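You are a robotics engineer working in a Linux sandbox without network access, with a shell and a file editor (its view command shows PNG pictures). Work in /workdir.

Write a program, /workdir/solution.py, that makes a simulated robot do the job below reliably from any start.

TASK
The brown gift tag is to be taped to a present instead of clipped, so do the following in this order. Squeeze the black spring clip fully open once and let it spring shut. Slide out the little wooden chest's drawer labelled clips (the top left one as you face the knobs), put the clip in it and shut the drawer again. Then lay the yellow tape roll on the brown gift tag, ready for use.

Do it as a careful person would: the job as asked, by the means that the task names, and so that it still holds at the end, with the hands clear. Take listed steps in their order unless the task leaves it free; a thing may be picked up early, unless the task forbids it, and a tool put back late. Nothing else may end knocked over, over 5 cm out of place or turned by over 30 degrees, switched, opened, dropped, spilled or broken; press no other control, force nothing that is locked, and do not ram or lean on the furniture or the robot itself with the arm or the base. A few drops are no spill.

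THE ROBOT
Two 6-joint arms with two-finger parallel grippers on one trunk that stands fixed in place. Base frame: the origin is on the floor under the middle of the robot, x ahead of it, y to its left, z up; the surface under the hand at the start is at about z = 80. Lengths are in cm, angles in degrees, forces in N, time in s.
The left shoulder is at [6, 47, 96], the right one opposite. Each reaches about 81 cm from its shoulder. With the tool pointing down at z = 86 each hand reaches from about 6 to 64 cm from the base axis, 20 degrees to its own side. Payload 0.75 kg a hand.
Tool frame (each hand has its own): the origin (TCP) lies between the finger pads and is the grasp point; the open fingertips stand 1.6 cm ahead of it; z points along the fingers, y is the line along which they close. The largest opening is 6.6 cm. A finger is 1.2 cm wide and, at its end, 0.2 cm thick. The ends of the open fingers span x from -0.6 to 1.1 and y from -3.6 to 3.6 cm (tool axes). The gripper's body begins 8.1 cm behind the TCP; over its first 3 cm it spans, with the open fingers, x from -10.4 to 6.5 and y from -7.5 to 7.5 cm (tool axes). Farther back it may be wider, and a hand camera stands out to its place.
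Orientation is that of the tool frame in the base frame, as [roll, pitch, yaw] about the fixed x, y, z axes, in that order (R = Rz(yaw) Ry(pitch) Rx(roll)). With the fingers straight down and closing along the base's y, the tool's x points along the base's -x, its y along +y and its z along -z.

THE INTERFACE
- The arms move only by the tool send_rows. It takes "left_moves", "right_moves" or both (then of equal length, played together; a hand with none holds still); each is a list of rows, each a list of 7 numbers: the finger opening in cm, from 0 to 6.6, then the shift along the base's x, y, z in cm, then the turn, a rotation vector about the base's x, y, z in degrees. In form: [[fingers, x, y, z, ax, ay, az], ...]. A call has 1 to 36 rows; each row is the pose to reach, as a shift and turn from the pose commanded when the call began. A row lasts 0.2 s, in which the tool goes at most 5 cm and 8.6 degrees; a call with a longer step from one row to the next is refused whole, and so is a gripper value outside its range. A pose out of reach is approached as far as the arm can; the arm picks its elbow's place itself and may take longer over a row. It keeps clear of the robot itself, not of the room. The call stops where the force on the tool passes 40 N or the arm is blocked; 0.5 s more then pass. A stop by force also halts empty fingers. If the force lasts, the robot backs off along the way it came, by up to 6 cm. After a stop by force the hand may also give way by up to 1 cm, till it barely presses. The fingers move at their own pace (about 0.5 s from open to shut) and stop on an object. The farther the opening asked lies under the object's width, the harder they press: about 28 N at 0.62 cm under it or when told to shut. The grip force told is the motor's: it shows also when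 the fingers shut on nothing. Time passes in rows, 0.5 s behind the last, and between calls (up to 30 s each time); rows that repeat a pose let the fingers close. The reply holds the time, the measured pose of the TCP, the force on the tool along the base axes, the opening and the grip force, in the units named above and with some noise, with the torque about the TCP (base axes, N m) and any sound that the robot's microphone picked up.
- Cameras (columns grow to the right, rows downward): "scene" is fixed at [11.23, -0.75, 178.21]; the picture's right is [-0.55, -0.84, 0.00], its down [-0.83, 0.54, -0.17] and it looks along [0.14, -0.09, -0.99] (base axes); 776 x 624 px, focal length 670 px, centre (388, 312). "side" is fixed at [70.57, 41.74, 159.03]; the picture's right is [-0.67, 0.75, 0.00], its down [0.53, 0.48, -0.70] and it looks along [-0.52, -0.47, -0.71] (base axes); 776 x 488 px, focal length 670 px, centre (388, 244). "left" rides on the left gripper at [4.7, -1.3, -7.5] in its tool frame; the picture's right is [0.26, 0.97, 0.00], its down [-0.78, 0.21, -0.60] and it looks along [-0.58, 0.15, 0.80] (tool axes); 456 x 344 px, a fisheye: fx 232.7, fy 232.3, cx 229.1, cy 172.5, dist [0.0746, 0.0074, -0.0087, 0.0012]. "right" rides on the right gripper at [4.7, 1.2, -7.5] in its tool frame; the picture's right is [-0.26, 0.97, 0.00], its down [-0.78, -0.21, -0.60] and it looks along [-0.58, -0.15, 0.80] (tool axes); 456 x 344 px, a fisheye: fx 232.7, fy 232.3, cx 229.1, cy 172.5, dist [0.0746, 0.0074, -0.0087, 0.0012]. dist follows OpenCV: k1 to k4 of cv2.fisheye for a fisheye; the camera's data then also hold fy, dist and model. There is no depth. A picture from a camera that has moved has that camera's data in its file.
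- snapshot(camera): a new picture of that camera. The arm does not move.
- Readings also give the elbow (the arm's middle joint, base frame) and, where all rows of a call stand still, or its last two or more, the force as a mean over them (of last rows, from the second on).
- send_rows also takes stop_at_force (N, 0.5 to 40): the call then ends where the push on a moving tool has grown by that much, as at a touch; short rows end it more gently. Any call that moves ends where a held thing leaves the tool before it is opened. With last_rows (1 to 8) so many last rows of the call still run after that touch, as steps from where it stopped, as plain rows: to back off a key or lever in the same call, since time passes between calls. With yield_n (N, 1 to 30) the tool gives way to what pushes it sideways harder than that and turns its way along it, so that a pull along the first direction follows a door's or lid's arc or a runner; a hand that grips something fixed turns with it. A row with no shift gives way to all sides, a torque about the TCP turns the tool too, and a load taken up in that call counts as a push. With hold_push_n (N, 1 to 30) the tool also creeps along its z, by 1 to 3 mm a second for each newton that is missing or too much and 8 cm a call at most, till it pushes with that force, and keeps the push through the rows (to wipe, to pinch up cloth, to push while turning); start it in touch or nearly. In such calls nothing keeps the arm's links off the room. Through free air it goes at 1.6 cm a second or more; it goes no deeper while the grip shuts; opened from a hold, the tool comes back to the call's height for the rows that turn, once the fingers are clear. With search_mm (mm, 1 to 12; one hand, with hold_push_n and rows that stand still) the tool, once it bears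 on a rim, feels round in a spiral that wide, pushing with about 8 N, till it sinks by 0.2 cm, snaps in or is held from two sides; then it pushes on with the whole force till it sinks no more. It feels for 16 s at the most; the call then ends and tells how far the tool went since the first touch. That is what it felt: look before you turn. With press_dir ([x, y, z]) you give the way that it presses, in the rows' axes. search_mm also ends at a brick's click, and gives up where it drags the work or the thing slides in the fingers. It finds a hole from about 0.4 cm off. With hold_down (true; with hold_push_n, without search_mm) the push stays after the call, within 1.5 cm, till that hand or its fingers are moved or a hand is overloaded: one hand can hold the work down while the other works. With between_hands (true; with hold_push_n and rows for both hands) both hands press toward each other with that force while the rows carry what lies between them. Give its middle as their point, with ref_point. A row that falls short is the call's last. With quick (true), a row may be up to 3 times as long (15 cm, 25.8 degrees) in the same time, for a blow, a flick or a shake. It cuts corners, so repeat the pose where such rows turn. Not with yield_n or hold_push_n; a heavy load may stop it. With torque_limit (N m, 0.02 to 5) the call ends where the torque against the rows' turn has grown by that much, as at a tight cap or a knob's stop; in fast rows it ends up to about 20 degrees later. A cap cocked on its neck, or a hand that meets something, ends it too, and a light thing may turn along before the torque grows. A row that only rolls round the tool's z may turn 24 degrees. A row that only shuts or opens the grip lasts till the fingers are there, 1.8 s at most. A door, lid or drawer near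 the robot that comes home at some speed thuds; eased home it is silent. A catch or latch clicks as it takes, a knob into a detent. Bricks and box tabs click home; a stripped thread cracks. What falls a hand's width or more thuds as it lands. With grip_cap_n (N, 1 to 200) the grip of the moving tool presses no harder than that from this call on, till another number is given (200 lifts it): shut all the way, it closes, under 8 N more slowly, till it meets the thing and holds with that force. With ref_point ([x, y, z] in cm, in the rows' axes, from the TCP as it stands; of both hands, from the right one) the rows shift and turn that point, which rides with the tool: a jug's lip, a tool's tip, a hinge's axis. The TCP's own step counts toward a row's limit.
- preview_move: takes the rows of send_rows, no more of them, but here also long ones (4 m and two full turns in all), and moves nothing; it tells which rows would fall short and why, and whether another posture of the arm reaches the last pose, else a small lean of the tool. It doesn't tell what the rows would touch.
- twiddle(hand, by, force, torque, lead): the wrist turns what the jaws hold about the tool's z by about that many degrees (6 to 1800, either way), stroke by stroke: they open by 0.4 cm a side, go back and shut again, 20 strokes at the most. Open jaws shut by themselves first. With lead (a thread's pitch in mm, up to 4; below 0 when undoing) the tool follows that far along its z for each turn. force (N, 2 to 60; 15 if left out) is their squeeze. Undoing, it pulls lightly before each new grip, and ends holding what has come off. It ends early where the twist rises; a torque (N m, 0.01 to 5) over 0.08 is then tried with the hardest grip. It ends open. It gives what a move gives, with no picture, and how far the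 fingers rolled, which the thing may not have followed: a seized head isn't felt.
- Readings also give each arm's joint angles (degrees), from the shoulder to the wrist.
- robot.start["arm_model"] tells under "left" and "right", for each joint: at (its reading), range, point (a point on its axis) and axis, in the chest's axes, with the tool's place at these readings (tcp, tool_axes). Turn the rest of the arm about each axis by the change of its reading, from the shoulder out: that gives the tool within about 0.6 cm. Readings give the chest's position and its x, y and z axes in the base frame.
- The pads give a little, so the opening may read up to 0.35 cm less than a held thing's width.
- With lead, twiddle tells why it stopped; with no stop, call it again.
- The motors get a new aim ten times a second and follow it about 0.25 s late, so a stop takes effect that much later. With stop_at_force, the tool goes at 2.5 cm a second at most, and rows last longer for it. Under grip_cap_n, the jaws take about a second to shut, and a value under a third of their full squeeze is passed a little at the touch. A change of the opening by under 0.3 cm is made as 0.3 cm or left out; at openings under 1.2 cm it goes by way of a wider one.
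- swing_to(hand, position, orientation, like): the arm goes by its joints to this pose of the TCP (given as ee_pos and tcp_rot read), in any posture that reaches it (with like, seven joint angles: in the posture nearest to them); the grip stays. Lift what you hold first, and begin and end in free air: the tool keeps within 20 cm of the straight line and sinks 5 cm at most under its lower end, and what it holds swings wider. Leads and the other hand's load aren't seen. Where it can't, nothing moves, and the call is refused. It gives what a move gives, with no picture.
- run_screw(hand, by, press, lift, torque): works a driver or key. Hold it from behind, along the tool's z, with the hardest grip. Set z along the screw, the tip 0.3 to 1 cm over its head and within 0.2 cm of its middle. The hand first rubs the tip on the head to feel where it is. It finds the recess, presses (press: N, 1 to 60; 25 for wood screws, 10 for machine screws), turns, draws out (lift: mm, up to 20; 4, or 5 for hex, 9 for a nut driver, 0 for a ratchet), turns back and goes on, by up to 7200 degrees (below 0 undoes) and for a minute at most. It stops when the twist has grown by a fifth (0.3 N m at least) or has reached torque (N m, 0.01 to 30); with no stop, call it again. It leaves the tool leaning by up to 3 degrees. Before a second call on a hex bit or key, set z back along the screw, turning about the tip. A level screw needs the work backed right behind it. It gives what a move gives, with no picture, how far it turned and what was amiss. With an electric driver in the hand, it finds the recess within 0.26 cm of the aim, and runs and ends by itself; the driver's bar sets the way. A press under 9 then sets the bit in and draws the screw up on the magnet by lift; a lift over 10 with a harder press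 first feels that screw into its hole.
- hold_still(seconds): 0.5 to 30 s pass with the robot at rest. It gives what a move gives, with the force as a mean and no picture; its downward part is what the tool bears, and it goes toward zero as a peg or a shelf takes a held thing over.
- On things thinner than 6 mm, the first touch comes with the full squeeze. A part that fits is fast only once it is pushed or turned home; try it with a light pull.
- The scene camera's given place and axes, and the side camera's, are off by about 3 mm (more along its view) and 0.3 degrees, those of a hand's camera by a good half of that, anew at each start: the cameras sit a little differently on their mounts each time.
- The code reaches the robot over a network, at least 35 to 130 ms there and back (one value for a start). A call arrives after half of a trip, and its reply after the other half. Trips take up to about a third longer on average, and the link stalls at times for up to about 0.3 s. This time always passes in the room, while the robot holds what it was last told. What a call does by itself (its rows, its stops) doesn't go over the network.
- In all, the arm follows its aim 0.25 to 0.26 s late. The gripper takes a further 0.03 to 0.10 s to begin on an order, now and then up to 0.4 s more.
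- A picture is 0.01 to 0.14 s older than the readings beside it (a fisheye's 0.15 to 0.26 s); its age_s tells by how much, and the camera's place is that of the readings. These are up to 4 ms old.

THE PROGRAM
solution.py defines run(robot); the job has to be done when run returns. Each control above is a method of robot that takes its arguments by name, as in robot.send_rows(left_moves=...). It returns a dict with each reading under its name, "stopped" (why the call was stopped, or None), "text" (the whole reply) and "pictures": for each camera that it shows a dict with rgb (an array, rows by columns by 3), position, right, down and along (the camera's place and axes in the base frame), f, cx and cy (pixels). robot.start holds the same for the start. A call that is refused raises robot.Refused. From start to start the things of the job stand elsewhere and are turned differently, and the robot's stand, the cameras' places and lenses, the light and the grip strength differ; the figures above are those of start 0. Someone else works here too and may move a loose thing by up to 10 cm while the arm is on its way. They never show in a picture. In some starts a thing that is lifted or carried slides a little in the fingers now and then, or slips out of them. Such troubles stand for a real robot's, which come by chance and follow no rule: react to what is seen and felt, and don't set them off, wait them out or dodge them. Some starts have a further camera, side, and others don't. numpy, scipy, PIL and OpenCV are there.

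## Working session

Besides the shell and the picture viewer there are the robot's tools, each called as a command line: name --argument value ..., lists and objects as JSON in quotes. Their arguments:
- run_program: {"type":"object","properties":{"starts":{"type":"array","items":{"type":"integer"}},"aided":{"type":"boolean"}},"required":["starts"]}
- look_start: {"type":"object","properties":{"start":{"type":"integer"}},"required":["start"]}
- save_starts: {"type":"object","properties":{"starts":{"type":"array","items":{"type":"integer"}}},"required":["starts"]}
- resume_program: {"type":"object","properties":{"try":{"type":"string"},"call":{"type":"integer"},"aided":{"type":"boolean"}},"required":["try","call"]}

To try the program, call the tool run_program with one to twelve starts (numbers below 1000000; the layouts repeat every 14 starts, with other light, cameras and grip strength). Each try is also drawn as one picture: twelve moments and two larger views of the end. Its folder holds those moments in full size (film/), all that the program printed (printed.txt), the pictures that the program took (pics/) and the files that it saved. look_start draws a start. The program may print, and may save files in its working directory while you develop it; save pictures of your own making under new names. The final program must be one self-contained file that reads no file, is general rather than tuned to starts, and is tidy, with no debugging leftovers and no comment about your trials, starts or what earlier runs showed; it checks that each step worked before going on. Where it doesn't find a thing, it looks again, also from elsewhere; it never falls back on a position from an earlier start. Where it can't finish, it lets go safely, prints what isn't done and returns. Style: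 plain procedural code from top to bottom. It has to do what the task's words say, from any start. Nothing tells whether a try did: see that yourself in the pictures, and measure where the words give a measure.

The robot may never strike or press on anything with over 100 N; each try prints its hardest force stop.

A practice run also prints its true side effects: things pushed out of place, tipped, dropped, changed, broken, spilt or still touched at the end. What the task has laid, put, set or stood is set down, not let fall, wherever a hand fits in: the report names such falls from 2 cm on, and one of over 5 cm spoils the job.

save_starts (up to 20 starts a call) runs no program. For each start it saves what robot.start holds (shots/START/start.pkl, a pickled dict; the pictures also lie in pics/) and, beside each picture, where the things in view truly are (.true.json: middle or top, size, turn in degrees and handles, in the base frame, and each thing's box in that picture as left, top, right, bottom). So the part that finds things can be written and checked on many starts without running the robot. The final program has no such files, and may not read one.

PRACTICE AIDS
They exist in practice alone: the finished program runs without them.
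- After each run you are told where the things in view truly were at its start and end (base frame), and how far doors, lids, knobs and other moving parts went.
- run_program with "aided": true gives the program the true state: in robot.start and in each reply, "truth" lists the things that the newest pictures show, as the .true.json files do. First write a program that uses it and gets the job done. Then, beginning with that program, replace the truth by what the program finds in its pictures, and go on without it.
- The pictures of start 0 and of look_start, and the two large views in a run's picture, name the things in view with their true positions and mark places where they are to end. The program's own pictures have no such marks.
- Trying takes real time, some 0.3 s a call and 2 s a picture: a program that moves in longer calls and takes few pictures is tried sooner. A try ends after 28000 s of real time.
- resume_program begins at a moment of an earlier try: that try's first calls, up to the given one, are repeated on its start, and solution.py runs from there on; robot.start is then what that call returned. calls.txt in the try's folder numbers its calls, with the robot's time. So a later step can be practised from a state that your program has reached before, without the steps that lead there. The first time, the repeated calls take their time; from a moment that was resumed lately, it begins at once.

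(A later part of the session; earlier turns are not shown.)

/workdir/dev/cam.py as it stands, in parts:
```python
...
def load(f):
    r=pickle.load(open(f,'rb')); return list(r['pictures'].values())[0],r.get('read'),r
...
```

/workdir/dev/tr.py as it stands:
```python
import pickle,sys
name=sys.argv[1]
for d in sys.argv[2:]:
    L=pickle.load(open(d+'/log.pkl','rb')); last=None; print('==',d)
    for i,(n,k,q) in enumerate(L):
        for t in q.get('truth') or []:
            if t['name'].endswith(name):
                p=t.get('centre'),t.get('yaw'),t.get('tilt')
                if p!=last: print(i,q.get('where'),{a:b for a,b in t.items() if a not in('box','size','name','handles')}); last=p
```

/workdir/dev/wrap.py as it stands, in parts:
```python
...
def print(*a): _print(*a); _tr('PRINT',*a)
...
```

run_program --starts '[50,51,52,53,54,55,56,57]' --aided true

```text
start 50: the program ran to its end; ended at 278 s after 148 calls; force stops 0; side effects: none; picture: runs/013_start50/film.png
truly, at the start (base frame, cm): spring clip jaw middle [29.1, 26.0, 81.2], turned to -0.0 degrees (shut 0.0, open 28.0); clips drawer middle [56.6, 10.8, 90.9], slid to 0.0 (shut 0.0, open 10.5); spring clip middle [29.1, 26.0, 80.6], turned -90.0 degrees; yellow paper tape roll middle [37.2, -5.9, 80.7], turned -154.0 degrees; kraft gift tag middle [29.0, 26.0, 80.0], turned -90.0 degrees; wiping cloth middle [34.3, -27.7, 80.3], its own corners [[23.6, -18.0, 80.4], [24.4, -37.7, 80.3], [44.3, -37.0, 80.3], [43.5, -17.3, 80.4]], 100% lying open; scrap dish middle [52.5, 23.5, 81.5], turned -90.0 degrees; buttons drawer middle [56.6, 0.0, 90.9], slid to 0.0 (shut 0.0, open 10.5); blocks drawer middle [56.6, 10.8, 83.0], slid to 0.0 (shut 0.0, open 10.5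)
truly, at the end (base frame, cm): spring clip jaw middle [57.3, 10.9, 90.2], turned to -0.0 degrees (shut 0.0, open 28.0); clips drawer middle [56.6, 10.8, 90.9], slid to -0.0 (shut 0.0, open 10.5); spring clip middle [57.3, 10.9, 89.6], turned -75.0 degrees; yellow paper tape roll middle [28.8, 26.1, 80.8], turned -132.0 degrees; kraft gift tag middle [29.0, 26.0, 80.0], turned -90.0 degrees; wiping cloth middle [34.3, -27.7, 80.3], its own corners [[23.6, -18.0, 80.4], [24.4, -37.7, 80.3], [44.3, -37.0, 80.3], [43.5, -17.3, 80.4]], 100% lying open; bent tweezers middle [57.7, 38.3, 81.0], turned 7.0 degrees; tweezers leg middle [57.3, 38.9, 80.7], turned to -0.0 degrees (shut 0.0, open 4.0); big acorn mask middle [52.2, 57.5, 80.2], turned -80.0 degrees; scrap dish middle [52.5, 23.5, 81.5], turned -90.0 degrees; beech leaf mask middle [58.4, 53.2, 80.2], turned -80.0 degrees; leaf card middle [58.0, 56.1, 80.2], turned -80.0 degrees; woodgrain stamp middle [62.0, 33.2, 80.4], turned -87.0 degrees; birch leaf mask middle [59.0, 57.2, 80.2], turned -80.0 degrees
truly, parts that move: spring clip jaw turns from 0 (shut) to 28 (open) degrees: -0 at the start, -0 to 28 on the way, -0 at the end; clips drawer slides from 0 (shut) to 105 (open) mm: 0 at the start, 0 to 103.2 on the way, -0 at the end; buttons drawer slides from 0 (shut) to 105 (open) mm: 0 at the start, 0 to 0 on the way, 0 at the end; blocks drawer slides from 0 (shut) to 105 (open) mm: 0 at the start, 0 to 0 on the way, 0 at the end; tweezers leg turns from 0 (shut) to 4 (open) degrees: -0 at the start, -0 to -0 on the way, -0 at the end; thread drawer slides from 0 (shut) to 105 (open) mm: 0 at the start, 0 to 0 on the way, 0 at the end; magnets drawer slides from 0 (shut) to 105 (open) mm: 0 at the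 start, 0 to 0 on the way, 0 at the end; masks drawer slides from 0 (shut) to 105 (open) mm: 0 at the start, 0 to 0 on the way, 0 at the end
FAULT ('stow_clip', 2, 0.9)
dropped at [28.78, 25.14, 102.11]
While putting the clip into the drawer: the clip slipped out of the left hand.
The job is done.
cpu 30 s, 148 calls

start 51: the program ran to its end; ended at 277 s after 149 calls; force stops 0; side effects: none; picture: runs/013_start51/film.png
truly, at the start (base frame, cm): spring clip jaw middle [34.1, 26.0, 81.2], turned to -0.0 degrees (shut 0.0, open 28.0); clips drawer middle [61.6, 10.8, 90.9], slid to 0.0 (shut 0.0, open 10.5); spring clip middle [34.1, 26.0, 80.6], turned -90.0 degrees; yellow paper tape roll middle [43.3, -0.3, 80.7], turned -104.0 degrees; kraft gift tag middle [34.0, 26.0, 80.0], turned -90.0 degrees; wiping cloth middle [39.3, -27.7, 80.3], its own corners [[28.6, -18.0, 80.4], [29.4, -37.7, 80.3], [49.3, -37.0, 80.3], [48.5, -17.3, 80.4]], 100% lying open; scrap dish middle [57.5, 23.5, 81.5], turned -90.0 degrees
truly, at the end (base frame, cm): spring clip jaw middle [62.0, 10.8, 89.2], turned to -0.0 degrees (shut 0.0, open 28.0); clips drawer middle [61.6, 10.8, 90.9], slid to -0.0 (shut 0.0, open 10.5); yellow paper tape roll middle [33.7, 26.1, 80.8], turned -94.0 degrees; kraft gift tag middle [34.0, 26.1, 80.0], turned -90.0 degrees; wiping cloth middle [39.3, -27.7, 80.3], its own corners [[28.6, -18.0, 80.4], [29.4, -37.7, 80.3], [49.3, -37.0, 80.3], [48.5, -17.3, 80.4]], 100% lying open; big acorn mask middle [57.2, 57.5, 80.2], turned -80.0 degrees; bent tweezers middle [62.7, 38.3, 81.0], turned 7.0 degrees; scrap dish middle [57.5, 23.5, 81.5], turned -90.0 degrees; tweezers leg middle [62.3, 38.9, 80.7],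 turned to -0.0 degrees (shut 0.0, open 4.0)
truly, parts that move: spring clip jaw turns from 0 (shut) to 28 (open) degrees: -0 at the start, -0 to 28 on the way, -0 at the end; clips drawer slides from 0 (shut) to 105 (open) mm: 0 at the start, 0 to 102.1 on the way, -0 at the end; tweezers leg turns from 0 (shut) to 4 (open) degrees: -0 at the start, -0 to -0 on the way, -0 at the end; buttons drawer slides from 0 (shut) to 105 (open) mm: 0 at the start, 0 to 0 on the way, 0 at the end; thread drawer slides from 0 (shut) to 105 (open) mm: 0 at the start, 0 to 0 on the way, 0 at the end; magnets drawer slides from 0 (shut) to 105 (open) mm: 0 at the start, 0 to 0 on the way, 0 at the end; masks drawer slides from 0 (shut) to 105 (open) mm: 0 at the start, 0 to 0 on the way, 0 at the end; blocks drawer slides from 0 (shut) to 105 (open) mm: 0 at the start, 0 to 0 on the way, 0 at the end
FAULT ('stow_clip', 3, 0.25)
dropped at [41.52, 19.07, 101.55]
While putting the clip into the drawer: the clip slipped out of the left hand.
The job is done.
cpu 28 s, 149 calls

start 52: the program ran to its end; ended at 307 s after 167 calls; force stops 0; side effects: none; picture: runs/013_start52/film.png
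truly, at the start (base frame, cm): spring clip jaw middle [29.1, 21.0, 81.2], turned to -0.0 degrees (shut 0.0, open 28.0); clips drawer middle [56.6, 5.8, 90.9], slid to 0.0 (shut 0.0, open 10.5); spring clip middle [29.1, 21.0, 80.6], turned -90.0 degrees; yellow paper tape roll middle [44.4, -9.5, 80.7], turned 138.0 degrees; kraft gift tag middle [29.0, 21.0, 80.0], turned -90.0 degrees; wiping cloth middle [34.3, -32.7, 80.3], its own corners [[23.6, -23.0, 80.4], [24.4, -42.7, 80.3], [44.3, -42.0, 80.3], [43.5, -22.3, 80.4]], 100% lying open; scrap dish middle [52.5, 18.5, 81.5], turned -90.0 degrees
truly, at the end (base frame, cm): spring clip jaw middle [57.3, 5.2, 90.2], turned to -0.0 degrees (shut 0.0, open 28.0); clips drawer middle [56.6, 5.8, 90.9], slid to -0.0 (shut 0.0, open 10.5); spring clip middle [57.3, 5.2, 89.6], turned -106.0 degrees; yellow paper tape roll middle [29.0, 20.9, 80.8], turned 152.0 degrees; kraft gift tag middle [29.0, 21.0, 80.0], turned -90.0 degrees; wiping cloth middle [34.3, -32.7, 80.3], its own corners [[23.6, -23.0, 80.4], [24.4, -42.7, 80.3], [44.3, -42.0, 80.3], [43.5, -22.3, 80.4]], 100% lying open; bent tweezers middle [57.7, 33.3, 81.0], turned 7.0 degrees; tweezers leg middle [57.3, 33.9, 80.7], turned to -0.0 degrees (shut 0.0, open 4.0); beech leaf mask middle [58.4, 48.2, 80.2], turned -80.0 degrees; leaf card middle [58.0, 51.1, 80.2], turned -80.0 degrees; thread drawer middle [56.6, -15.8, 90.9], slid to 0.0 (shut 0.0, open 10.5); scrap dish middle [52.5, 18.5, 81.5], turned -90.0 degrees
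truly, parts that move: spring clip jaw turns from 0 (shut) to 28 (open) degrees: -0 at the start, -0 to 28 on the way, -0 at the end; clips drawer slides from 0 (shut) to 105 (open) mm: 0 at the start, 0 to 102.3 on the way, -0 at the end; tweezers leg turns from 0 (shut) to 4 (open) degrees: -0 at the start, -0 to -0 on the way, -0 at the end; buttons drawer slides from 0 (shut) to 105 (open) mm: 0 at the start, 0 to 0 on the way, 0 at the end; thread drawer slides from 0 (shut) to 105 (open) mm: 0 at the start, 0 to 0 on the way, 0 at the end; magnets drawer slides from 0 (shut) to 105 (open) mm: 0 at the start, 0 to 0 on the way, 0 at the end; masks drawer slides from 0 (shut) to 105 (open) mm: 0 at the start, 0 to 0 on the way, 0 at the end; blocks drawer slides from 0 (shut) to 105 (open) mm: 0 at the start, 0 to 0 on the way, 0 at the end
FAULT ('stow_clip', 3, 0.45)
dropped at [39.2, 12.43, 101.46]
While putting the clip into the drawer: the clip slipped out of the left hand.
The job is done.
cpu 31 s, 167 calls

start 53: the program ran to its end; ended at 315 s after 171 calls; force stops 0; side effects: none; picture: runs/013_start53/film.png
truly, at the start (base frame, cm): spring clip jaw middle [29.1, 16.0, 81.2], turned to -0.0 degrees (shut 0.0, open 28.0); clips drawer middle [56.6, 0.8, 90.9], slid to 0.0 (shut 0.0, open 10.5); spring clip middle [29.1, 16.0, 80.6], turned -90.0 degrees; yellow paper tape roll middle [23.8, -6.9, 80.7], turned 12.0 degrees; kraft gift tag middle [29.0, 16.0, 80.0], turned -90.0 degrees; buttons drawer middle [56.6, -10.0, 90.9], slid to 0.0 (shut 0.0, open 10.5); thread drawer middle [56.6, -20.8, 90.9], slid to 0.0 (shut 0.0, open 10.5); scrap dish middle [52.5, 13.5, 81.5], turned -90.0 degrees; little drawer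 chest middle [59.0, -10.0, 88.2], turned -90.0 degrees; magnets drawer middle [56.6, -10.0, 83.0], slid to 0.0 (shut 0.0, open 10.5); blocks drawer middle [56.6, 0.8, 83.0], slid to 0.0 (shut 0.0, open 10.5); bent tweezers middle [57.7, 28.3, 81.0], turned 7.0 degrees; tweezers leg middle [57.3, 28.9, 80.7], turned to -0.0 degrees (shut 0.0, open 4.0); masks drawer middle [56.6, -20.8, 83.0], slid to 0.0 (shut 0.0, open 10.5)
truly, at the end (base frame, cm): spring clip jaw middle [57.6, -0.5, 89.2], turned to -0.0 degrees (shut 0.0, open 28.0); clips drawer middle [56.6, 0.7, 90.9], slid to -0.0 (shut 0.0, open 10.5); spring clip middle [57.5, -0.5, 89.8], turned 102.0 degrees; yellow paper tape roll middle [28.8, 16.2, 80.8], turned 24.0 degrees; kraft gift tag middle [29.0, 16.0, 80.0], turned -90.0 degrees; wiping cloth middle [34.3, -37.7, 80.3], its own corners [[23.6, -28.0, 80.4], [24.4, -47.7, 80.3], [44.3, -47.0, 80.3], [43.5, -27.3, 80.4]], 100% lying open; big acorn mask middle [52.2, 47.5, 80.2], turned -80.0 degrees; slim acorn mask middle [54.7, 46.8, 80.2], turned -80.0 degrees; round acorn mask middle [55.9, 45.1, 80.2], turned -80.0 degrees; leaf card middle [58.0, 46.1, 80.2], turned -80.0 degrees; beech leaf mask middle [58.4, 43.2, 80.2], turned -80.0 degrees; thread drawer middle [56.6, -20.9, 90.9], slid to 0.0 (shut 0.0, open 10.5); bent tweezers middle [57.7, 28.3, 81.0], turned 7.0 degrees; birch leaf mask middle [59.0, 47.2, 80.2], turned -80.0 degrees; tweezers leg middle [57.3, 28.9, 80.7], turned to -0.0 degrees (shut 0.0, open 4.0); maple leaf mask middle [62.6, 44.8, 80.2], turned -80.0 degrees
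truly, parts that move: spring clip jaw turns from 0 (shut) to 28 (open) degrees: -0 at the start, -0 to 28 on the way, -0 at the end; clips drawer slides from 0 (shut) to 105 (open) mm: 0 at the start, 0 to 103.2 on the way, -0 at the end; buttons drawer slides from 0 (shut) to 105 (open) mm: 0 at the start, 0 to 0 on the way, 0 at the end; thread drawer slides from 0 (shut) to 105 (open) mm: 0 at the start, 0 to 0 on the way, 0 at the end; magnets drawer slides from 0 (shut) to 105 (open) mm: 0 at the start, 0 to 0 on the way, 0 at the end; blocks drawer slides from 0 (shut) to 105 (open) mm: 0 at the start, 0 to 0 on the way, 0 at the end; tweezers leg turns from 0 (shut) to 4 (open) degrees: -0 at the start, -0 to -0 on the way, -0 at the end; masks drawer slides from 0 (shut) to 105 (open) mm: 0 at the start, 0 to 0 on the way, 0 at the end
FAULT ('stow_clip', 3, 0.6)
dropped at [39.82, 5.41, 101.31]
While putting the clip into the drawer: the clip slipped out of the left hand.
While putting the clip into the drawer: the clip slipped out of the left hand.
The job is done.
cpu 36 s, 171 calls

start 54: the program ran to its end; ended at 261 s after 148 calls; force stops 0; side effects: none; picture: runs/013_start54/film.png
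truly, at the start (base frame, cm): spring clip jaw middle [34.1, 21.0, 81.2], turned to -0.0 degrees (shut 0.0, open 28.0); clips drawer middle [61.6, 5.8, 90.9], slid to 0.0 (shut 0.0, open 10.5); spring clip middle [34.1, 21.0, 80.6], turned -90.0 degrees; yellow paper tape roll middle [38.9, -12.7, 80.7], turned 113.0 degrees; kraft gift tag middle [34.0, 21.0, 80.0], turned -90.0 degrees; buttons drawer middle [61.6, -5.0, 90.9], slid to 0.0 (shut 0.0, open 10.5); thread drawer middle [61.6, -15.8, 90.9], slid to 0.0 (shut 0.0, open 10.5); wiping cloth middle [39.3, -32.7, 80.3], its own corners [[28.6, -23.0, 80.4], [29.4, -42.7, 80.3], [49.3, -42.0, 80.3], [48.5, -22.3, 80.4]], 100% lying open; scrap dish middle [57.5, 18.5, 81.5], turned -90.0 degrees
truly, at the end (base frame, cm): spring clip jaw middle [52.7, 8.2, 80.1], turned to -0.0 degrees (shut 0.0, open 28.0); clips drawer middle [51.2, 5.7, 90.9], slid to 10.38 (shut 0.0, open 10.5); spring clip middle [52.5, 8.2, 80.7], turned 85.0 degrees; inside of the clips drawer top [53.2, 5.7, 89.1], turned -90.0 degrees; yellow paper tape roll middle [38.9, -12.7, 80.7], turned 113.0 degrees; kraft gift tag middle [34.2, 21.0, 80.0], turned -90.0 degrees; wiping cloth middle [39.3, -32.7, 80.3], its own corners [[28.6, -23.0, 80.4], [29.4, -42.7, 80.3], [49.3, -42.0, 80.3], [48.5, -22.3, 80.4]], 100% lying open; big acorn mask middle [57.2, 52.5, 80.2], turned -80.0 degrees; bent tweezers middle [62.7, 33.3, 81.0], turned 7.0 degrees
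truly, parts that move: spring clip jaw turns from 0 (shut) to 28 (open) degrees: -0 at the start, -0 to 28 on the way, -0 at the end; clips drawer slides from 0 (shut) to 105 (open) mm: 0 at the start, 0 to 104 on the way, 103.8 at the end; buttons drawer slides from 0 (shut) to 105 (open) mm: 0 at the start, 0 to 0 on the way, 0 at the end; thread drawer slides from 0 (shut) to 105 (open) mm: 0 at the start, 0 to 0 on the way, 0 at the end; tweezers leg turns from 0 (shut) to 4 (open) degrees: -0 at the start, -0 to -0 on the way, -0 at the end; magnets drawer slides from 0 (shut) to 105 (open) mm: 0 at the start, 0 to 0 on the way, 0 at the end; blocks drawer slides from 0 (shut) to 105 (open) mm: 0 at the start, 0 to 0 on the way, -0 at the end; masks drawer slides from 0 (shut) to 105 (open) mm: 0 at the start, 0 to 0 on the way, 0 at the end
FAULT ('stow_clip', 3, 0.75)
dropped at [47.63, 6.86, 101.34]
While putting the clip into the drawer: the clip slipped out of the left hand.
While putting the clip into the drawer: the left hand does not see the chest.
While putting the clip into the drawer: the left hand does not see the chest.
While putting the clip into the drawer: the left hand does not see the chest.
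While putting the clip into the drawer: the left hand does not see the chest.
While putting the clip into the drawer: the left hand does not see the chest.
Not done: putting the clip into the drawer, shutting the drawer, laying the tape on the tag.
cpu 35 s, 148 calls

start 55: the program ran to its end; ended at 304 s after 170 calls; force stops 0; side effects: none; picture: runs/013_start55/film.png
truly, at the start (base frame, cm): spring clip jaw middle [34.1, 21.0, 81.2], turned to -0.0 degrees (shut 0.0, open 28.0); clips drawer middle [61.6, 5.8, 90.9], slid to 0.0 (shut 0.0, open 10.5); spring clip middle [34.1, 21.0, 80.6], turned -90.0 degrees; yellow paper tape roll middle [50.0, -5.9, 80.7], turned 120.0 degrees; kraft gift tag middle [34.0, 21.0, 80.0], turned -90.0 degrees; buttons drawer middle [61.6, -5.0, 90.9], slid to 0.0 (shut 0.0, open 10.5); thread drawer middle [61.6, -15.8, 90.9], slid to 0.0 (shut 0.0, open 10.5); scrap dish middle [57.5, 18.5, 81.5], turned -90.0 degrees; wiping cloth middle [39.3, -32.7, 80.3], its own corners [[28.6, -23.0, 80.4], [29.4, -42.8, 80.3], [49.3, -42.0, 80.3], [48.5, -22.3, 80.4]], 100% lying open
truly, at the end (base frame, cm): spring clip jaw middle [67.4, 3.6, 90.2], turned to -0.0 degrees (shut 0.0, open 28.0); clips drawer middle [61.5, 5.7, 90.9], slid to -0.0 (shut 0.0, open 10.5); spring clip middle [67.4, 3.6, 89.6], turned -88.0 degrees; yellow paper tape roll middle [33.9, 20.9, 80.8], turned 122.0 degrees; kraft gift tag middle [34.0, 21.0, 80.0], turned -90.0 degrees; wiping cloth middle [39.3, -32.7, 80.3], its own corners [[28.6, -23.0, 80.4], [29.4, -42.8, 80.3], [49.3, -42.0, 80.3], [48.5, -22.3, 80.4]], 100% lying open; bent tweezers middle [62.7, 33.3, 81.0], turned 7.0 degrees; tweezers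 leg middle [62.3, 33.9, 80.7], turned to -0.0 degrees (shut 0.0, open 4.0)
truly, parts that move: spring clip jaw turns from 0 (shut) to 28 (open) degrees: -0 at the start, -0 to 28 on the way, -0 at the end; clips drawer slides from 0 (shut) to 105 (open) mm: 0 at the start, 0 to 102 on the way, -0 at the end; buttons drawer slides from 0 (shut) to 105 (open) mm: 0 at the start, 0 to 0 on the way, 0 at the end; thread drawer slides from 0 (shut) to 105 (open) mm: 0 at the start, 0 to 0 on the way, 0 at the end; tweezers leg turns from 0 (shut) to 4 (open) degrees: -0 at the start, -0 to -0 on the way, -0 at the end; magnets drawer slides from 0 (shut) to 105 (open) mm: 0 at the start, 0 to 0 on the way, 0 at the end; masks drawer slides from 0 (shut) to 105 (open) mm: 0 at the start, 0 to 0 on the way, 0 at the end; blocks drawer slides from 0 (shut) to 105 (open) mm: 0 at the start, 0 to 0 on the way, 0 at the end
FAULT ('lay_tape', 2, 0.5)
dropped at [34.11, 19.26, 88.15]
While laying the tape on the tag: the tape slipped out of the left hand.
The job is done.
cpu 26 s, 170 calls

start 56: the program ran to its end; ended at 316 s after 173 calls; force stops 0; side effects: none; picture: runs/013_start56/film.png
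truly, at the start (base frame, cm): spring clip jaw middle [29.1, 16.0, 81.2], turned to -0.0 degrees (shut 0.0, open 28.0); clips drawer middle [56.6, 0.8, 90.9], slid to 0.0 (shut 0.0, open 10.5); spring clip middle [29.1, 16.0, 80.6], turned -90.0 degrees; yellow paper tape roll middle [27.0, -18.5, 80.7], turned -54.0 degrees; kraft gift tag middle [29.0, 16.0, 80.0], turned -90.0 degrees; buttons drawer middle [56.6, -10.0, 90.9], slid to 0.0 (shut 0.0, open 10.5); thread drawer middle [56.6, -20.8, 90.9], slid to 0.0 (shut 0.0, open 10.5); scrap dish middle [52.5, 13.5, 81.5], turned -90.0 degrees; little drawer chest middle [59.0, -10.0, 88.2], turned -90.0 degrees; bent tweezers middle [57.7, 28.3, 81.0], turned 7.0 degrees; magnets drawer middle [56.6, -10.0, 83.0], slid to 0.0 (shut 0.0, open 10.5); wiping cloth middle [34.3, -37.7, 80.3], its own corners [[23.6, -28.0, 80.4], [24.4, -47.8, 80.3], [44.3, -47.0, 80.3], [43.5, -27.3, 80.4]], 100% lying open; tweezers leg middle [57.3, 28.9, 80.7], turned to -0.0 degrees (shut 0.0, open 4.0); blocks drawer middle [56.6, 0.8, 83.0], slid to 0.0 (shut 0.0, open 10.5); masks drawer middle [56.6, -20.8, 83.0], slid to 0.0 (shut 0.0, open 10.5)
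truly, at the end (base frame, cm): spring clip jaw middle [57.1, -0.5, 90.2], turned to -0.0 degrees (shut 0.0, open 28.0); clips drawer middle [56.6, 0.7, 90.9], slid to -0.0 (shut 0.0, open 10.5); spring clip middle [57.1, -0.5, 89.6], turned -103.0 degrees; yellow paper tape roll middle [28.8, 16.1, 80.8], turned -47.0 degrees; kraft gift tag middle [29.0, 16.0, 80.0], turned -90.0 degrees; wiping cloth middle [34.3, -37.7, 80.3], its own corners [[23.6, -28.0, 80.4], [24.4, -47.8, 80.3], [44.3, -47.0, 80.3], [43.5, -27.3, 80.4]], 100% lying open; thread drawer middle [56.6, -20.8, 90.9], slid to 0.0 (shut 0.0, open 10.5); leaf card middle [58.0, 46.1, 80.2], turned -80.0 degrees; bent tweezers middle [57.7, 28.3, 81.0], turned 7.0 degrees; tweezers leg middle [57.3, 28.9, 80.7], turned to -0.0 degrees (shut 0.0, open 4.0)
truly, parts that move: spring clip jaw turns from 0 (shut) to 28 (open) degrees: -0 at the start, -0 to 28 on the way, -0 at the end; clips drawer slides from 0 (shut) to 105 (open) mm: 0 at the start, 0 to 100.5 on the way, -0 at the end; buttons drawer slides from 0 (shut) to 105 (open) mm: 0 at the start, 0 to 0 on the way, 0 at the end; thread drawer slides from 0 (shut) to 105 (open) mm: 0 at the start, 0 to 0 on the way, 0 at the end; magnets drawer slides from 0 (shut) to 105 (open) mm: 0 at the start, 0 to 0 on the way, 0 at the end; tweezers leg turns from 0 (shut) to 4 (open) degrees: -0 at the start, -0 to -0 on the way, -0 at the end; blocks drawer slides from 0 (shut) to 105 (open) mm: 0 at the start, 0 to 0 on the way, 0 at the end; masks drawer slides from 0 (shut) to 105 (open) mm: 0 at the start, 0 to 0 on the way, 0 at the end
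FAULT ('lay_tape', 2, 0.99)
dropped at [28.3, 14.81, 88.84]
While laying the tape on the tag: the tape slipped out of the left hand.
The job is done.
cpu 26 s, 173 calls

start 57: the program ran to its end; ended at 290 s after 161 calls; force stops 0; side effects: none; picture: runs/013_start57/film.png
truly, at the start (base frame, cm): spring clip jaw middle [29.1, 21.0, 81.2], turned to -0.0 degrees (shut 0.0, open 28.0); clips drawer middle [56.6, 5.8, 90.9], slid to 0.0 (shut 0.0, open 10.5); spring clip middle [29.1, 21.0, 80.6], turned -90.0 degrees; yellow paper tape roll middle [28.4, 1.0, 80.7], turned -114.0 degrees; kraft gift tag middle [29.0, 21.0, 80.0], turned -90.0 degrees; wiping cloth middle [34.3, -32.7, 80.3], its own corners [[23.6, -23.0, 80.4], [24.4, -42.7, 80.3], [44.3, -42.0, 80.3], [43.5, -22.3, 80.4]], 100% lying open; scrap dish middle [52.5, 18.5, 81.5], turned -90.0 degrees
truly, at the end (base frame, cm): spring clip jaw middle [57.4, 5.8, 90.2], turned to -0.0 degrees (shut 0.0, open 28.0); clips drawer middle [56.5, 5.7, 90.9], slid to -0.0 (shut 0.0, open 10.5); yellow paper tape roll middle [28.9, 20.9, 80.8], turned -104.0 degrees; kraft gift tag middle [29.0, 21.0, 80.0], turned -90.0 degrees; wiping cloth middle [34.3, -32.7, 80.3], its own corners [[23.6, -23.0, 80.4], [24.4, -42.7, 80.3], [44.3, -42.0, 80.3], [43.5, -22.3, 80.4]], 100% lying open; big acorn mask middle [52.2, 52.5, 80.2], turned -80.0 degrees; bent tweezers middle [57.7, 33.3, 81.0], turned 7.0 degrees; tweezers leg middle [57.3, 33.9, 80.7], turned to -0.0 degrees (shut 0.0, open 4.0); beech leaf mask middle [58.4, 48.2, 80.2], turned -80.0 degrees; leaf card middle [58.0, 51.1, 80.2], turned -80.0 degrees; birch leaf mask middle [59.0, 52.2, 80.2],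 turned -80.0 degrees; scrap dish middle [52.5, 18.5, 81.5], turned -90.0 degrees; thread drawer middle [56.6, -15.8, 90.9], slid to 0.0 (shut 0.0, open 10.5); maple leaf mask middle [62.6, 49.8, 80.2], turned -80.0 degrees
truly, parts that move: spring clip jaw turns from 0 (shut) to 28 (open) degrees: -0 at the start, -0 to 28 on the way, -0 at the end; clips drawer slides from 0 (shut) to 105 (open) mm: 0 at the start, 0 to 103.1 on the way, -0 at the end; tweezers leg turns from 0 (shut) to 4 (open) degrees: -0 at the start, -0 to -0 on the way, -0 at the end; buttons drawer slides from 0 (shut) to 105 (open) mm: 0 at the start, 0 to 0 on the way, 0 at the end; thread drawer slides from 0 (shut) to 105 (open) mm: 0 at the start, 0 to 0 on the way, 0 at the end; magnets drawer slides from 0 (shut) to 105 (open) mm: 0 at the start, 0 to 0 on the way, 0 at the end; masks drawer slides from 0 (shut) to 105 (open) mm: 0 at the start, 0 to 0 on the way, 0 at the end; blocks drawer slides from 0 (shut) to 105 (open) mm: 0 at the start, 0 to 0 on the way, 0 at the end
FAULT ('squeeze_clip', 2, 0.99)
dropped at [29.78, 14.96, 87.68]
While squeezing the clip: the clip slipped out of the left hand.
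While putting the clip into the drawer: the clip is not where it was.
The job is done.
cpu 25 s, 161 calls
```

```bash
cd /workdir; python dev/tr.py "spring clip" runs/013_start57 runs/013_start53 runs/013_start54| cut -c1-190 | sed "s/'foot_top_z'.*//; s/'send'//; s/['{}]//g" | awk '/==/{n=0} {print}' | grep -v "pinch_held_clip, \(set_grip\|pinch\)"; grep -h "PRINT\|STOPPED" runs/013_start5[37]/trace.txt | cut -c1-200
```

```text
== runs/013_start57
0 None centre: [29.1, 21.0, 80.6], yaw: -90.0, tilt: 0, 
30 [squeeze_clip, lift, set_grip, ] centre: [29.1, 21.1, 80.6], yaw: -90.0, tilt: 0, 
31 [squeeze_clip, lift, move, ] centre: [29.0, 21.1, 84.0], yaw: -90.0, tilt: 0, 
32 [squeeze_clip, pinch_held_clip, travel, go, move, ] centre: [32.4, 14.0, 80.6], yaw: -39.0, tilt: 0, 
45 [squeeze_clip, lift, set_grip, ] centre: [32.3, 14.1, 80.6], yaw: -39.0, tilt: 0, 
46 [squeeze_clip, lift, move, ] centre: [32.3, 14.1, 83.8], yaw: -39.0, tilt: 1, 
47 [squeeze_clip, pinch_held_clip, travel, go, move, ] centre: [31.4, 14.3, 87.0], yaw: -88.0, tilt: 45, 
48 [squeeze_clip, pinch_held_clip, travel, go, move, ] centre: [30.8, 14.3, 86.2], yaw: -90.0, tilt: 44, 
49 [squeeze_clip, pinch_held_clip, travel, go, move, ] centre: [30.8, 14.3, 86.3], yaw: -90.0, tilt: 44, 
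50 [squeeze_clip, pinch_held_clip, travel, go, move, ] centre: [30.8, 14.2, 86.3], yaw: -90.0, tilt: 44, 
58 [squeeze_clip, pinch_held_clip, go, move, ] centre: [30.8, 14.2, 86.2], yaw: -90.0, tilt: 44, 
62 [squeeze_clip, pinch_held_clip, move, ] centre: [30.7, 14.0, 86.1], yaw: -91.0, tilt: 46, 
65 [squeeze_clip, free_hands, lower, travel, go, move, ] centre: [32.1, 13.8, 83.2], yaw: -41.0, tilt: 4, 
66 [squeeze_clip, free_hands, lower, travel, go, move, ] centre: [31.9, 13.5, 83.2], yaw: -40.0, tilt: 5, 
67 [squeeze_clip, free_hands, lower, go, move, ] centre: [32.3, 13.9, 81.7], yaw: -40.0, tilt: 6, 
68 [squeeze_clip, free_hands, lower, go, move, ] centre: [32.2, 14.0, 81.3], yaw: -40.0, tilt: 6, 
69 [squeeze_clip, free_hands, lower, move, ] centre: [32.2, 13.9, 80.7], yaw: -40.0, tilt: 3, 
70 [squeeze_clip, free_hands, lower, set_grip, ] centre: [32.3, 14.0, 80.6], yaw: -40.0, tilt: 0, 
92 [stow_clip, close_in, travel, go, move, ] centre: [26.9, 8.1, 80.6], yaw: -40.0, tilt: 0, 
93 [stow_clip, close_in, travel, go, move, ] centre: [26.7, 7.9, 80.6], yaw: -40.0, tilt: 0, 
106 [stow_clip, lift, set_grip, ] centre: [26.6, 8.0, 80.6], yaw: -40.0, tilt: 0, 
107 [stow_clip, lift, move, ] centre: [26.6, 7.9, 83.8], yaw: -40.0, tilt: 1, 
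108 [stow_clip, travel, go, move, ] centre: [26.8, 7.5, 100.5], yaw: -41.0, tilt: 1, 
109 [stow_clip, travel, go, move, ] centre: [45.0, 7.2, 100.4], yaw: -75.0, tilt: 9, 
110 [stow_clip, travel, go, move, ] centre: [46.2, 6.3, 97.8], yaw: -75.0, tilt: 7, 
111 [stow_clip, lower, travel, go, move, ] centre: [46.5, 5.9, 92.3], yaw: -75.0, tilt: 7, 
112 [stow_clip, lower, travel, go, move, ] centre: [46.7, 5.8, 93.1], yaw: -75.0, tilt: 8, 
113 [stow_clip, lower, go, move, ] centre: [46.9, 5.8, 91.4], yaw: -75.0, tilt: 8, 
114 [stow_clip, lower, go, move, ] centre: [46.8, 5.9, 90.9], yaw: -75.0, tilt: 7, 
115 [stow_clip, lower, move, ] centre: [47.0, 5.7, 90.0], yaw: -75.0, tilt: 7, 
116 [stow_clip, lower, set_grip, ] centre: [47.0, 5.8, 89.6], yaw: -75.0, tilt: 0, 
129 [shut_drawer, slide_drawer, set_grip, ] centre: [47.1, 5.8, 89.6], yaw: -75.0, tilt: 0, 
130 [shut_drawer, slide_drawer, move, ] centre: [52.5, 5.8, 89.6], yaw: -75.0, tilt: 0, 
131 [shut_drawer, slide_drawer, move, ] centre: [56.1, 5.8, 89.6], yaw: -75.0, tilt: 0, 
132 [shut_drawer, slide_drawer, move, ] centre: [57.4, 5.8, 89.6], yaw: -75.0, tilt: 0, 
== runs/013_start53
0 None centre: [29.1, 16.0, 80.6], yaw: -90.0, tilt: 0, 
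30 [squeeze_clip, lift, set_grip, ] centre: [29.1, 16.1, 80.6], yaw: -90.0, tilt: 0, 
31 [squeeze_clip, lift, move, ] centre: [29.1, 16.1, 84.1], yaw: -91.0, tilt: 0, 
32 [squeeze_clip, pinch_held_clip, travel, go, move, ] centre: [30.8, 5.8, 86.5], yaw: -91.0, tilt: 46, 
33 [squeeze_clip, pinch_held_clip, travel, go, move, ] centre: [30.6, 6.3, 86.3], yaw: -91.0, tilt: 45, 
34 [squeeze_clip, pinch_held_clip, travel, go, move, ] centre: [30.5, 6.4, 86.3], yaw: -91.0, tilt: 45, 
40 [squeeze_clip, pinch_held_clip, travel, go, move, ] centre: [30.5, 6.4, 86.4], yaw: -91.0, tilt: 45, 
48 [squeeze_clip, pinch_held_clip, park, travel, go, move, ] centre: [30.4, 6.4, 86.4], yaw: -90.0, tilt: 46, 
49 [squeeze_clip, free_hands, lower, travel, go, move, ] centre: [29.1, 16.4, 83.7], yaw: -89.0, tilt: 4, 
50 [squeeze_clip, free_hands, lower, travel, go, move, ] centre: [28.4, 16.1, 83.3], yaw: -90.0, tilt: 5, 
51 [squeeze_clip, free_hands, lower, go, move, ] centre: [28.9, 16.2, 81.4], yaw: -90.0, tilt: 5, 
52 [squeeze_clip, free_hands, lower, move, ] centre: [29.2, 16.1, 80.6], yaw: -90.0, tilt: 1, 
53 [squeeze_clip, free_hands, lower, set_grip, ] centre: [29.2, 16.1, 80.6], yaw: -90.0, tilt: 0, 
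80 [stow_clip, lift, set_grip, ] centre: [29.2, 16.4, 80.6], yaw: -89.0, tilt: 0, 
81 [stow_clip, lift, move, ] centre: [29.2, 16.3, 84.1], yaw: -89.0, tilt: 0, 
82 [stow_clip, travel, go, move, ] centre: [29.1, 16.1, 100.4], yaw: -90.0, tilt: 0, 
83 [stow_clip, travel, go, move, ] centre: [36.8, 8.8, 80.6], yaw: -101.0, tilt: 0, 
98 [stow_clip, lift, set_grip, ] centre: [36.8, 8.7, 80.6], yaw: -100.0, tilt: 0, 
99 [stow_clip, lift, move, ] centre: [36.7, 8.7, 83.9], yaw: -101.0, tilt: 0, 
100 [stow_clip, travel, go, move, ] centre: [35.2, 14.3, 80.7], yaw: 53.0, tilt: 165, 
114 [stow_clip, lift, set_grip, ] centre: [35.2, 14.3, 80.7], yaw: 52.0, tilt: 165, 
115 [stow_clip, lift, move, ] centre: [35.0, 14.5, 84.0], yaw: 53.0, tilt: 165, 
116 [stow_clip, travel, go, move, ] centre: [35.4, 14.4, 100.1], yaw: 53.0, tilt: 165, 
117 [stow_clip, travel, go, move, ] centre: [45.0, 2.9, 99.9], yaw: 105.0, tilt: 163, 
118 [stow_clip, travel, go, move, ] centre: [46.0, 1.5, 98.2], yaw: 105.0, tilt: 163, 
119 [stow_clip, lower, travel, go, move, ] centre: [46.6, 0.8, 93.5], yaw: 105.0, tilt: 163, 
120 [stow_clip, lower, travel, go, move, ] centre: [46.5, 0.6, 93.1], yaw: 104.0, tilt: 163, 
121 [stow_clip, lower, travel, go, move, ] centre: [46.7, 0.3, 93.4], yaw: 104.0, tilt: 163, 
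122 [stow_clip, lower, travel, go, move, ] centre: [46.6, 0.6, 93.1], yaw: 105.0, tilt: 163, 
123 [stow_clip, lower, go, move, ] centre: [46.8, 0.3, 91.6], yaw: 105.0, tilt: 163, 
124 [stow_clip, lower, go, move, ] centre: [46.9, 0.1, 91.5], yaw: 105.0, tilt: 163, 
125 [stow_clip, lower, move, ] centre: [47.0, -0.2, 90.6], yaw: 104.0, tilt: 163, 
126 [stow_clip, lower, set_grip, ] centre: [47.1, -0.4, 89.8], yaw: 102.0, tilt: 165, 
140 [shut_drawer, slide_drawer, set_grip, ] centre: [47.2, -0.5, 89.8], yaw: 102.0, tilt: 165, 
141 [shut_drawer, slide_drawer, move, ] centre: [52.5, -0.5, 89.8], yaw: 102.0, tilt: 165, 
142 [shut_drawer, slide_drawer, move, ] centre: [56.4, -0.5, 89.8], yaw: 102.0, tilt: 165, 
143 [shut_drawer, slide_drawer, move, ] centre: [57.5, -0.5, 89.8], yaw: 102.0, tilt: 165, 
== runs/013_start54
0 None centre: [34.1, 21.0, 80.6], yaw: -90.0, tilt: 0, 
30 [squeeze_clip, lift, set_grip, ] centre: [34.1, 21.1, 80.6], yaw: -90.0, tilt: 0, 
31 [squeeze_clip, lift, move, ] centre: [34.3, 21.1, 84.0], yaw: -90.0, tilt: 0, 
32 [squeeze_clip, pinch_held_clip, travel, go, move, ] centre: [35.5, 6.0, 86.4], yaw: -90.0, tilt: 45, 
33 [squeeze_clip, pinch_held_clip, travel, go, move, ] centre: [35.5, 6.6, 86.0], yaw: -90.0, tilt: 44, 
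34 [squeeze_clip, pinch_held_clip, travel, go, move, ] centre: [35.8, 6.4, 86.3], yaw: -89.0, tilt: 45, 
35 [squeeze_clip, pinch_held_clip, travel, go, move, ] centre: [35.9, 6.3, 86.5], yaw: -90.0, tilt: 45, 
36 [squeeze_clip, pinch_held_clip, travel, go, move, ] centre: [35.9, 6.3, 86.6], yaw: -90.0, tilt: 45, 
39 [squeeze_clip, pinch_held_clip, travel, go, move, ] centre: [36.0, 6.3, 86.7], yaw: -90.0, tilt: 45, 
40 [squeeze_clip, pinch_held_clip, travel, go, move, ] centre: [36.0, 6.2, 86.7], yaw: -90.0, tilt: 45, 
41 [squeeze_clip, pinch_held_clip, look, snapshot] centre: [36.0, 6.2, 86.8], yaw: -90.0, tilt: 45, 
44 [squeeze_clip, pinch_held_clip, go, move, ] centre: [36.0, 6.2, 86.9], yaw: -90.0, tilt: 45, 
48 [squeeze_clip, pinch_held_clip, move, ] centre: [36.0, 6.0, 86.9], yaw: -90.0, tilt: 45, 
51 [squeeze_clip, free_hands, lower, travel, go, move, ] centre: [34.3, 21.2, 83.9], yaw: -90.0, tilt: 5, 
52 [squeeze_clip, free_hands, lower, travel, go, move, ] centre: [33.5, 21.1, 83.4], yaw: -90.0, tilt: 7, 
53 [squeeze_clip, free_hands, lower, go, move, ] centre: [33.7, 21.2, 81.2], yaw: -90.0, tilt: 7, 
54 [squeeze_clip, free_hands, lower, move, ] centre: [33.9, 21.0, 80.6], yaw: -90.0, tilt: 0, 
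55 [squeeze_clip, free_hands, lower, set_grip, ] centre: [34.0, 21.0, 80.6], yaw: -90.0, tilt: 0, 
80 [stow_clip, lift, set_grip, ] centre: [34.0, 21.2, 80.6], yaw: -90.0, tilt: 0, 
81 [stow_clip, lift, move, ] centre: [34.0, 21.1, 84.0], yaw: -90.0, tilt: 0, 
82 [stow_clip, travel, go, move, ] centre: [33.9, 20.8, 100.8], yaw: -91.0, tilt: 0, 
83 [stow_clip, travel, go, move, ] centre: [52.5, 8.2, 80.7], yaw: 85.0, tilt: 165, 
  0 PRINT FAULT ('stow_clip', 3, 0.6)
 82 PRINT dropped at [39.82, 5.41, 101.31]
 83 STOPPED ['stow_clip', 'travel', 'go', 'move', 'send'] the held thing left the tool
 83 PRINT While putting the clip into the drawer: the clip slipped out of the left hand.
100 STOPPED ['stow_clip', 'travel', 'go', 'move', 'send'] stopped in row 5 (left hand): the held thing left the tool; the commanded pose is now the measured one
100 PRINT While putting the clip into the drawer: the clip slipped out of the left hand.
170 PRINT The job is done.
  0 PRINT FAULT ('squeeze_clip', 2, 0.99)
 31 PRINT dropped at [29.78, 14.96, 87.68]
 32 STOPPED ['squeeze_clip', 'pinch_held_clip', 'travel', 'go', 'move', 'send'] the held thing left the tool
 32 PRINT While squeezing the clip: the clip slipped out of the left hand.
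 94 PRINT While putting the clip into the drawer: the clip is not where it was.
160 PRINT The job is done.
```

```bash
cd /workdir; python dev/tr.py "spring clip" runs/013_start55 | cut -c1-190 | sed "s/'foot_top_z'.*//; s/'send'//; s/['{}]//g" | tail -8;  python dev/tr.py "tape roll" runs/013_start55 runs/013_start56 | cut -c1-190 | sed "s/'foot_top_z'.*//; s/'send'//; s/['{}]//g" | cut -c1-150; awk '/dropped at/{f=1} f' runs/013_start54/trace.txt | cut -c1-150 | sed 's/  */ /g' | head -32
```

```text
85 [stow_clip, lower, go, move, ] centre: [51.9, 5.7, 91.1], yaw: -89.0, tilt: 11, 
86 [stow_clip, lower, move, ] centre: [52.4, 5.8, 90.1], yaw: -89.0, tilt: 10, 
87 [stow_clip, lower, set_grip, ] centre: [52.2, 5.8, 89.6], yaw: -89.0, tilt: 0, 
99 [shut_drawer, slide_drawer, go, move, ] centre: [57.3, 3.6, 89.6], yaw: -88.0, tilt: 0, 
101 [shut_drawer, slide_drawer, set_grip, ] centre: [57.4, 3.6, 89.6], yaw: -88.0, tilt: 0, 
102 [shut_drawer, slide_drawer, move, ] centre: [62.6, 3.6, 89.6], yaw: -88.0, tilt: 0, 
103 [shut_drawer, slide_drawer, move, ] centre: [66.3, 3.6, 89.6], yaw: -88.0, tilt: 0, 
104 [shut_drawer, slide_drawer, move, ] centre: [67.4, 3.6, 89.6], yaw: -88.0, tilt: 0, 
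== runs/013_start55
0 None centre: [50.0, -5.9, 80.7], yaw: 120.0, tilt: 0, 
120 [lay_tape, relay, lift, set_grip, ] centre: [50.0, -5.8, 80.8], yaw: 120.0, tilt: 0, 
121 [lay_tape, relay, lift, move, ] centre: [49.9, -5.9, 83.9], yaw: 119.0, tilt: 0, 
122 [lay_tape, relay, lower, travel, go, move, ] centre: [34.0, 5.4, 84.0], yaw: 109.0, tilt: 1, 
123 [lay_tape, relay, lower, travel, go, move, ] centre: [33.9, 5.4, 83.4], yaw: 110.0, tilt: 0, 
124 [lay_tape, relay, lower, go, move, ] centre: [35.1, 5.6, 81.7], yaw: 109.0, tilt: 0, 
125 [lay_tape, relay, lower, go, move, ] centre: [35.3, 5.8, 81.9], yaw: 110.0, tilt: 1, 
126 [lay_tape, relay, lower, move, ] centre: [35.4, 5.9, 81.0], yaw: 110.0, tilt: 0, 
127 [lay_tape, relay, lower, set_grip, ] centre: [35.4, 5.9, 80.7], yaw: 110.0, tilt: 0, 
139 [lay_tape, lift, set_grip, ] centre: [35.5, 5.6, 80.8], yaw: 109.0, tilt: 1, 
140 [lay_tape, lift, move, ] centre: [35.4, 5.8, 84.0], yaw: 109.0, tilt: 0, 
141 [lay_tape, travel, go, move, ] centre: [34.7, 12.1, 80.7], yaw: 113.0, tilt: 0, 
156 [lay_tape, lift, set_grip, ] centre: [34.6, 12.0, 80.7], yaw: 112.0, tilt: 0, 
157 [lay_tape, lift, move, ] centre: [34.4, 12.2, 83.8], yaw: 113.0, tilt: 0, 
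158 [lay_tape, travel, go, move, ] centre: [33.5, 21.1, 87.2], yaw: 122.0, tilt: 1, 
159 [lay_tape, travel, go, move, ] centre: [33.4, 21.4, 86.8], yaw: 123.0, tilt: 1, 
161 [lay_tape, lower, travel, go, move, ] centre: [33.0, 21.4, 84.0], yaw: 122.0, tilt: 1, 
162 [lay_tape, lower, go, move, ] centre: [33.4, 21.3, 81.8], yaw: 122.0, tilt: 0, 
163 [lay_tape, lower, go, move, ] centre: [33.7, 21.1, 81.9], yaw: 123.0, tilt: 1, 
164 [lay_tape, lower, move, ] centre: [33.9, 20.9, 81.2], yaw: 122.0, tilt: 1, 
165 [lay_tape, lower, set_grip, ] centre: [33.9, 20.9, 80.8], yaw: 122.0, tilt: 0, 
== runs/013_start56
0 None centre: [27.0, -18.5, 80.7], yaw: -54.0, tilt: 0, 
124 [lay_tape, relay, lift, set_grip, ] centre: [26.9, -18.3, 80.8], yaw: -54.0, tilt: 0, 
125 [lay_tape, relay, lift, move, ] centre: [26.9, -18.5, 84.3], yaw: -54.0, tilt: 0, 
126 [lay_tape, relay, lower, travel, go, move, ] centre: [29.3, 5.2, 82.5], yaw: -64.0, tilt: 1, 
127 [lay_tape, relay, lower, travel, go, move, ] centre: [29.7, 5.6, 83.6], yaw: -64.0, tilt: 0, 
128 [lay_tape, relay, lower, go, move, ] centre: [30.1, 5.8, 81.9], yaw: -64.0, tilt: 0, 
129 [lay_tape, relay, lower, move, ] centre: [30.3, 6.0, 80.8], yaw: -64.0, tilt: 0, 
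130 [lay_tape, relay, lower, set_grip, ] centre: [30.3, 6.0, 80.7], yaw: -64.0, tilt: 0, 
142 [lay_tape, lift, set_grip, ] centre: [30.3, 5.8, 80.8], yaw: -64.0, tilt: 0, 
143 [lay_tape, lift, move, ] centre: [30.1, 6.0, 84.0], yaw: -64.0, tilt: 0, 
144 [lay_tape, travel, go, move, ] centre: [29.0, 12.3, 80.8], yaw: -57.0, tilt: 0, 
161 [lay_tape, lift, move, ] centre: [28.9, 12.4, 84.0], yaw: -57.0, tilt: 0, 
162 [lay_tape, travel, go, move, ] centre: [28.5, 15.4, 87.0], yaw: -48.0, tilt: 1, 
163 [lay_tape, travel, go, move, ] centre: [28.4, 15.8, 87.0], yaw: -47.0, tilt: 0, 
165 [lay_tape, lower, travel, go, move, ] centre: [28.0, 16.5, 84.1], yaw: -47.0, tilt: 0, 
166 [lay_tape, lower, go, move, ] centre: [28.6, 16.3, 82.0], yaw: -47.0, tilt: 1, 
167 [lay_tape, lower, move, ] centre: [28.8, 16.1, 81.0], yaw: -47.0, tilt: 1, 
168 [lay_tape, lower, set_grip, ] centre: [28.8, 16.1, 80.8], yaw: -47.0, tilt: 0, 
 82 PRINT dropped at [47.63, 6.86, 101.34]
 83 STOPPED ['stow_clip', 'travel', 'go', 'move', 'send'] the held thing left the tool
 83 PRINT While putting the clip into the drawer: the clip slipped out of the left hand.
 84 grip free_hands left 0.7 200 -> 0.61 0.1 [('spring clip jaw', -0.0), ('clips drawer', 10.38)]
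 85 move free_hands left to [ 45.64 6.95 107.92] miss [ 0.18 -0.14 -0.76 0.35 0.19 -0.2 ] F [-15.3, 19.7, -10.3]
 86 grip free_hands left 6.6 200 -> 6.59 0.1 [('spring clip jaw', -0.0), ('clips drawer', 10.38)]
 87 go travel left to [ 28. 42. 108.] calls 1 miss [ 0.06 -0.09 1.81 -0.77 -1.41 -0.14]
 87 go travel right to [ 28. -42. 108.] calls 0 miss [ 0.39 -0.16 1.68 0.54 -1.6 -0.81]
 88 fit stow_clip clip 0.72 [55.27 28.27 80.32 0.17 1.04 0.28]
 89 fit stow_clip clip 0.93 [ 52.25 8.38 81.31 177.39 -7.64 23.19]
 90 go travel left to [ 29. 4. 103.] calls 1 miss [-0.38 0.16 -0.79 1.5 0.37 -1.23]
 91 fit stow_clip fingers 0.98 [-0. 0. 0.02 0. 0.02 0.05]
 92 fit stow_clip labels 0.66 [54.96 5.7 91.13 -0.39 -0.26 -0.5 ]
 93 go travel left to [ 29. 14. 103.] calls 1 miss [-0.02 -0.06 0.26 -0.76 -0.16 0.23]
 94 fit stow_clip fingers 0.96 [-0. -0. -0. 0.01 -0.01 -0. ]
 95 fit stow_clip labels 0.57 [53.93 5.92 91.64 0.62 -0.3 1.43]
 96 go travel left to [ 29. -4. 103.] calls 1 miss [ 0.15 -0.18 -0.67 0.93 -0.57 -0.39]
 97 fit stow_clip fingers 0.98 [ 0.01 -0. -0.04 0.02 -0.01 -0.01]
 98 fit stow_clip labels 0.68 [55. 5.83 91.05 -0.33 0.47 -0.2 ]
 98 PRINT While putting the clip into the drawer: the left hand does not see the chest.
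 99 go travel left to [ 28. 42. 108.] calls 1 miss [-0.07 -0.15 0.9 -1.47 -0.92 0.41]
 99 go travel right to [ 28. -42. 108.] calls 0 miss [ 0.39 -0.16 1.68 0.54 -1.6 -0.81]
100 fit stow_clip clip 0.70 [55.27 28.27 80.32 0.16 1.04 0.27]
101 fit stow_clip clip 0.94 [ 52.25 8.38 81.32 177.48 -7.44 23.27]
102 go travel left to [ 29. 4. 103.] calls 1 miss [-0.58 -0.07 -0.78 1.16 -0.37 -1.31]
103 fit stow_clip fingers 0.98 [-0.01 0. 0.04 0.01 0.02 0.03]
104 fit stow_clip labels 0.69 [54.95 5.7 91.14 -0.48 -0.23 -0.49]
105 go travel left to [ 29. 14. 103.] calls 1 miss [ 0.09 0.02 0.51 -0.46 -0.17 0.28]
106 fit stow_clip fingers 0.97 [-0. 0. -0.01 -0. -0.01 0.01]
107 fit stow_clip labels 0.56 [54.06 5.96 91.52 0.17 -0.5 0.89]
108 go travel left to [ 29. -4. 103.] calls 1 miss [ 0.17 -0.12 -0.84 1.04 -0.56 -0.43]
109 fit stow_clip fingers 0.98 [-0. -0. 0. 0.01 0. -0.01]
```

```bash
cd /workdir; python - <<'E'
import pickle,glob,numpy as np,collections
D=collections.defaultdict(list)
for d in sorted(glob.glob('runs/009_*')+glob.glob('runs/01*')):
    try: F=pickle.load(open(d+'/fits.pkl','rb')); L=pickle.load(open(d+'/log.pkl','rb'))
    except: continue
    for f in F:
        if f[1]=='clip' and 'spot' in f[6]: D[L[f[0]][1].get('camera','h')].append((round(float(f[2]),2),d[5:],f[0]))
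for k,v in D.items(): print(k,len(v),sorted(v)[:12])
E
```

```text
scene 53 [(0.7, '013_start54', 100), (0.72, '013_start54', 88), (0.72, '013_start54', 112), (0.72, '013_start54', 124), (0.73, '013_start54', 136), (0.87, '013_start57', 96), (0.96, '011_start48', 22), (0.97, '009_start24', 22), (0.97, '013_start57', 37), (0.98, '009_start23', 22), (0.98, '010_start33', 22), (0.98, '011_start44', 22)]
left 164 [(0.52, '013_start57', 94), (0.84, '013_start57', 101), (0.89, '013_start57', 99), (0.92, '013_start57', 103), (0.94, '012_start34', 43), (0.95, '013_start53', 110), (0.96, '013_start53', 91), (0.96, '013_start53', 93), (0.96, '013_start57', 91), (0.97, '010_start34', 27), (0.98, '012_start34', 27), (0.99, '012_start34', 25)]
side 5 [(0.93, '013_start54', 89), (0.94, '013_start54', 101), (0.94, '013_start54', 113), (0.94, '013_start54', 125), (0.95, '013_start54', 137)]
```

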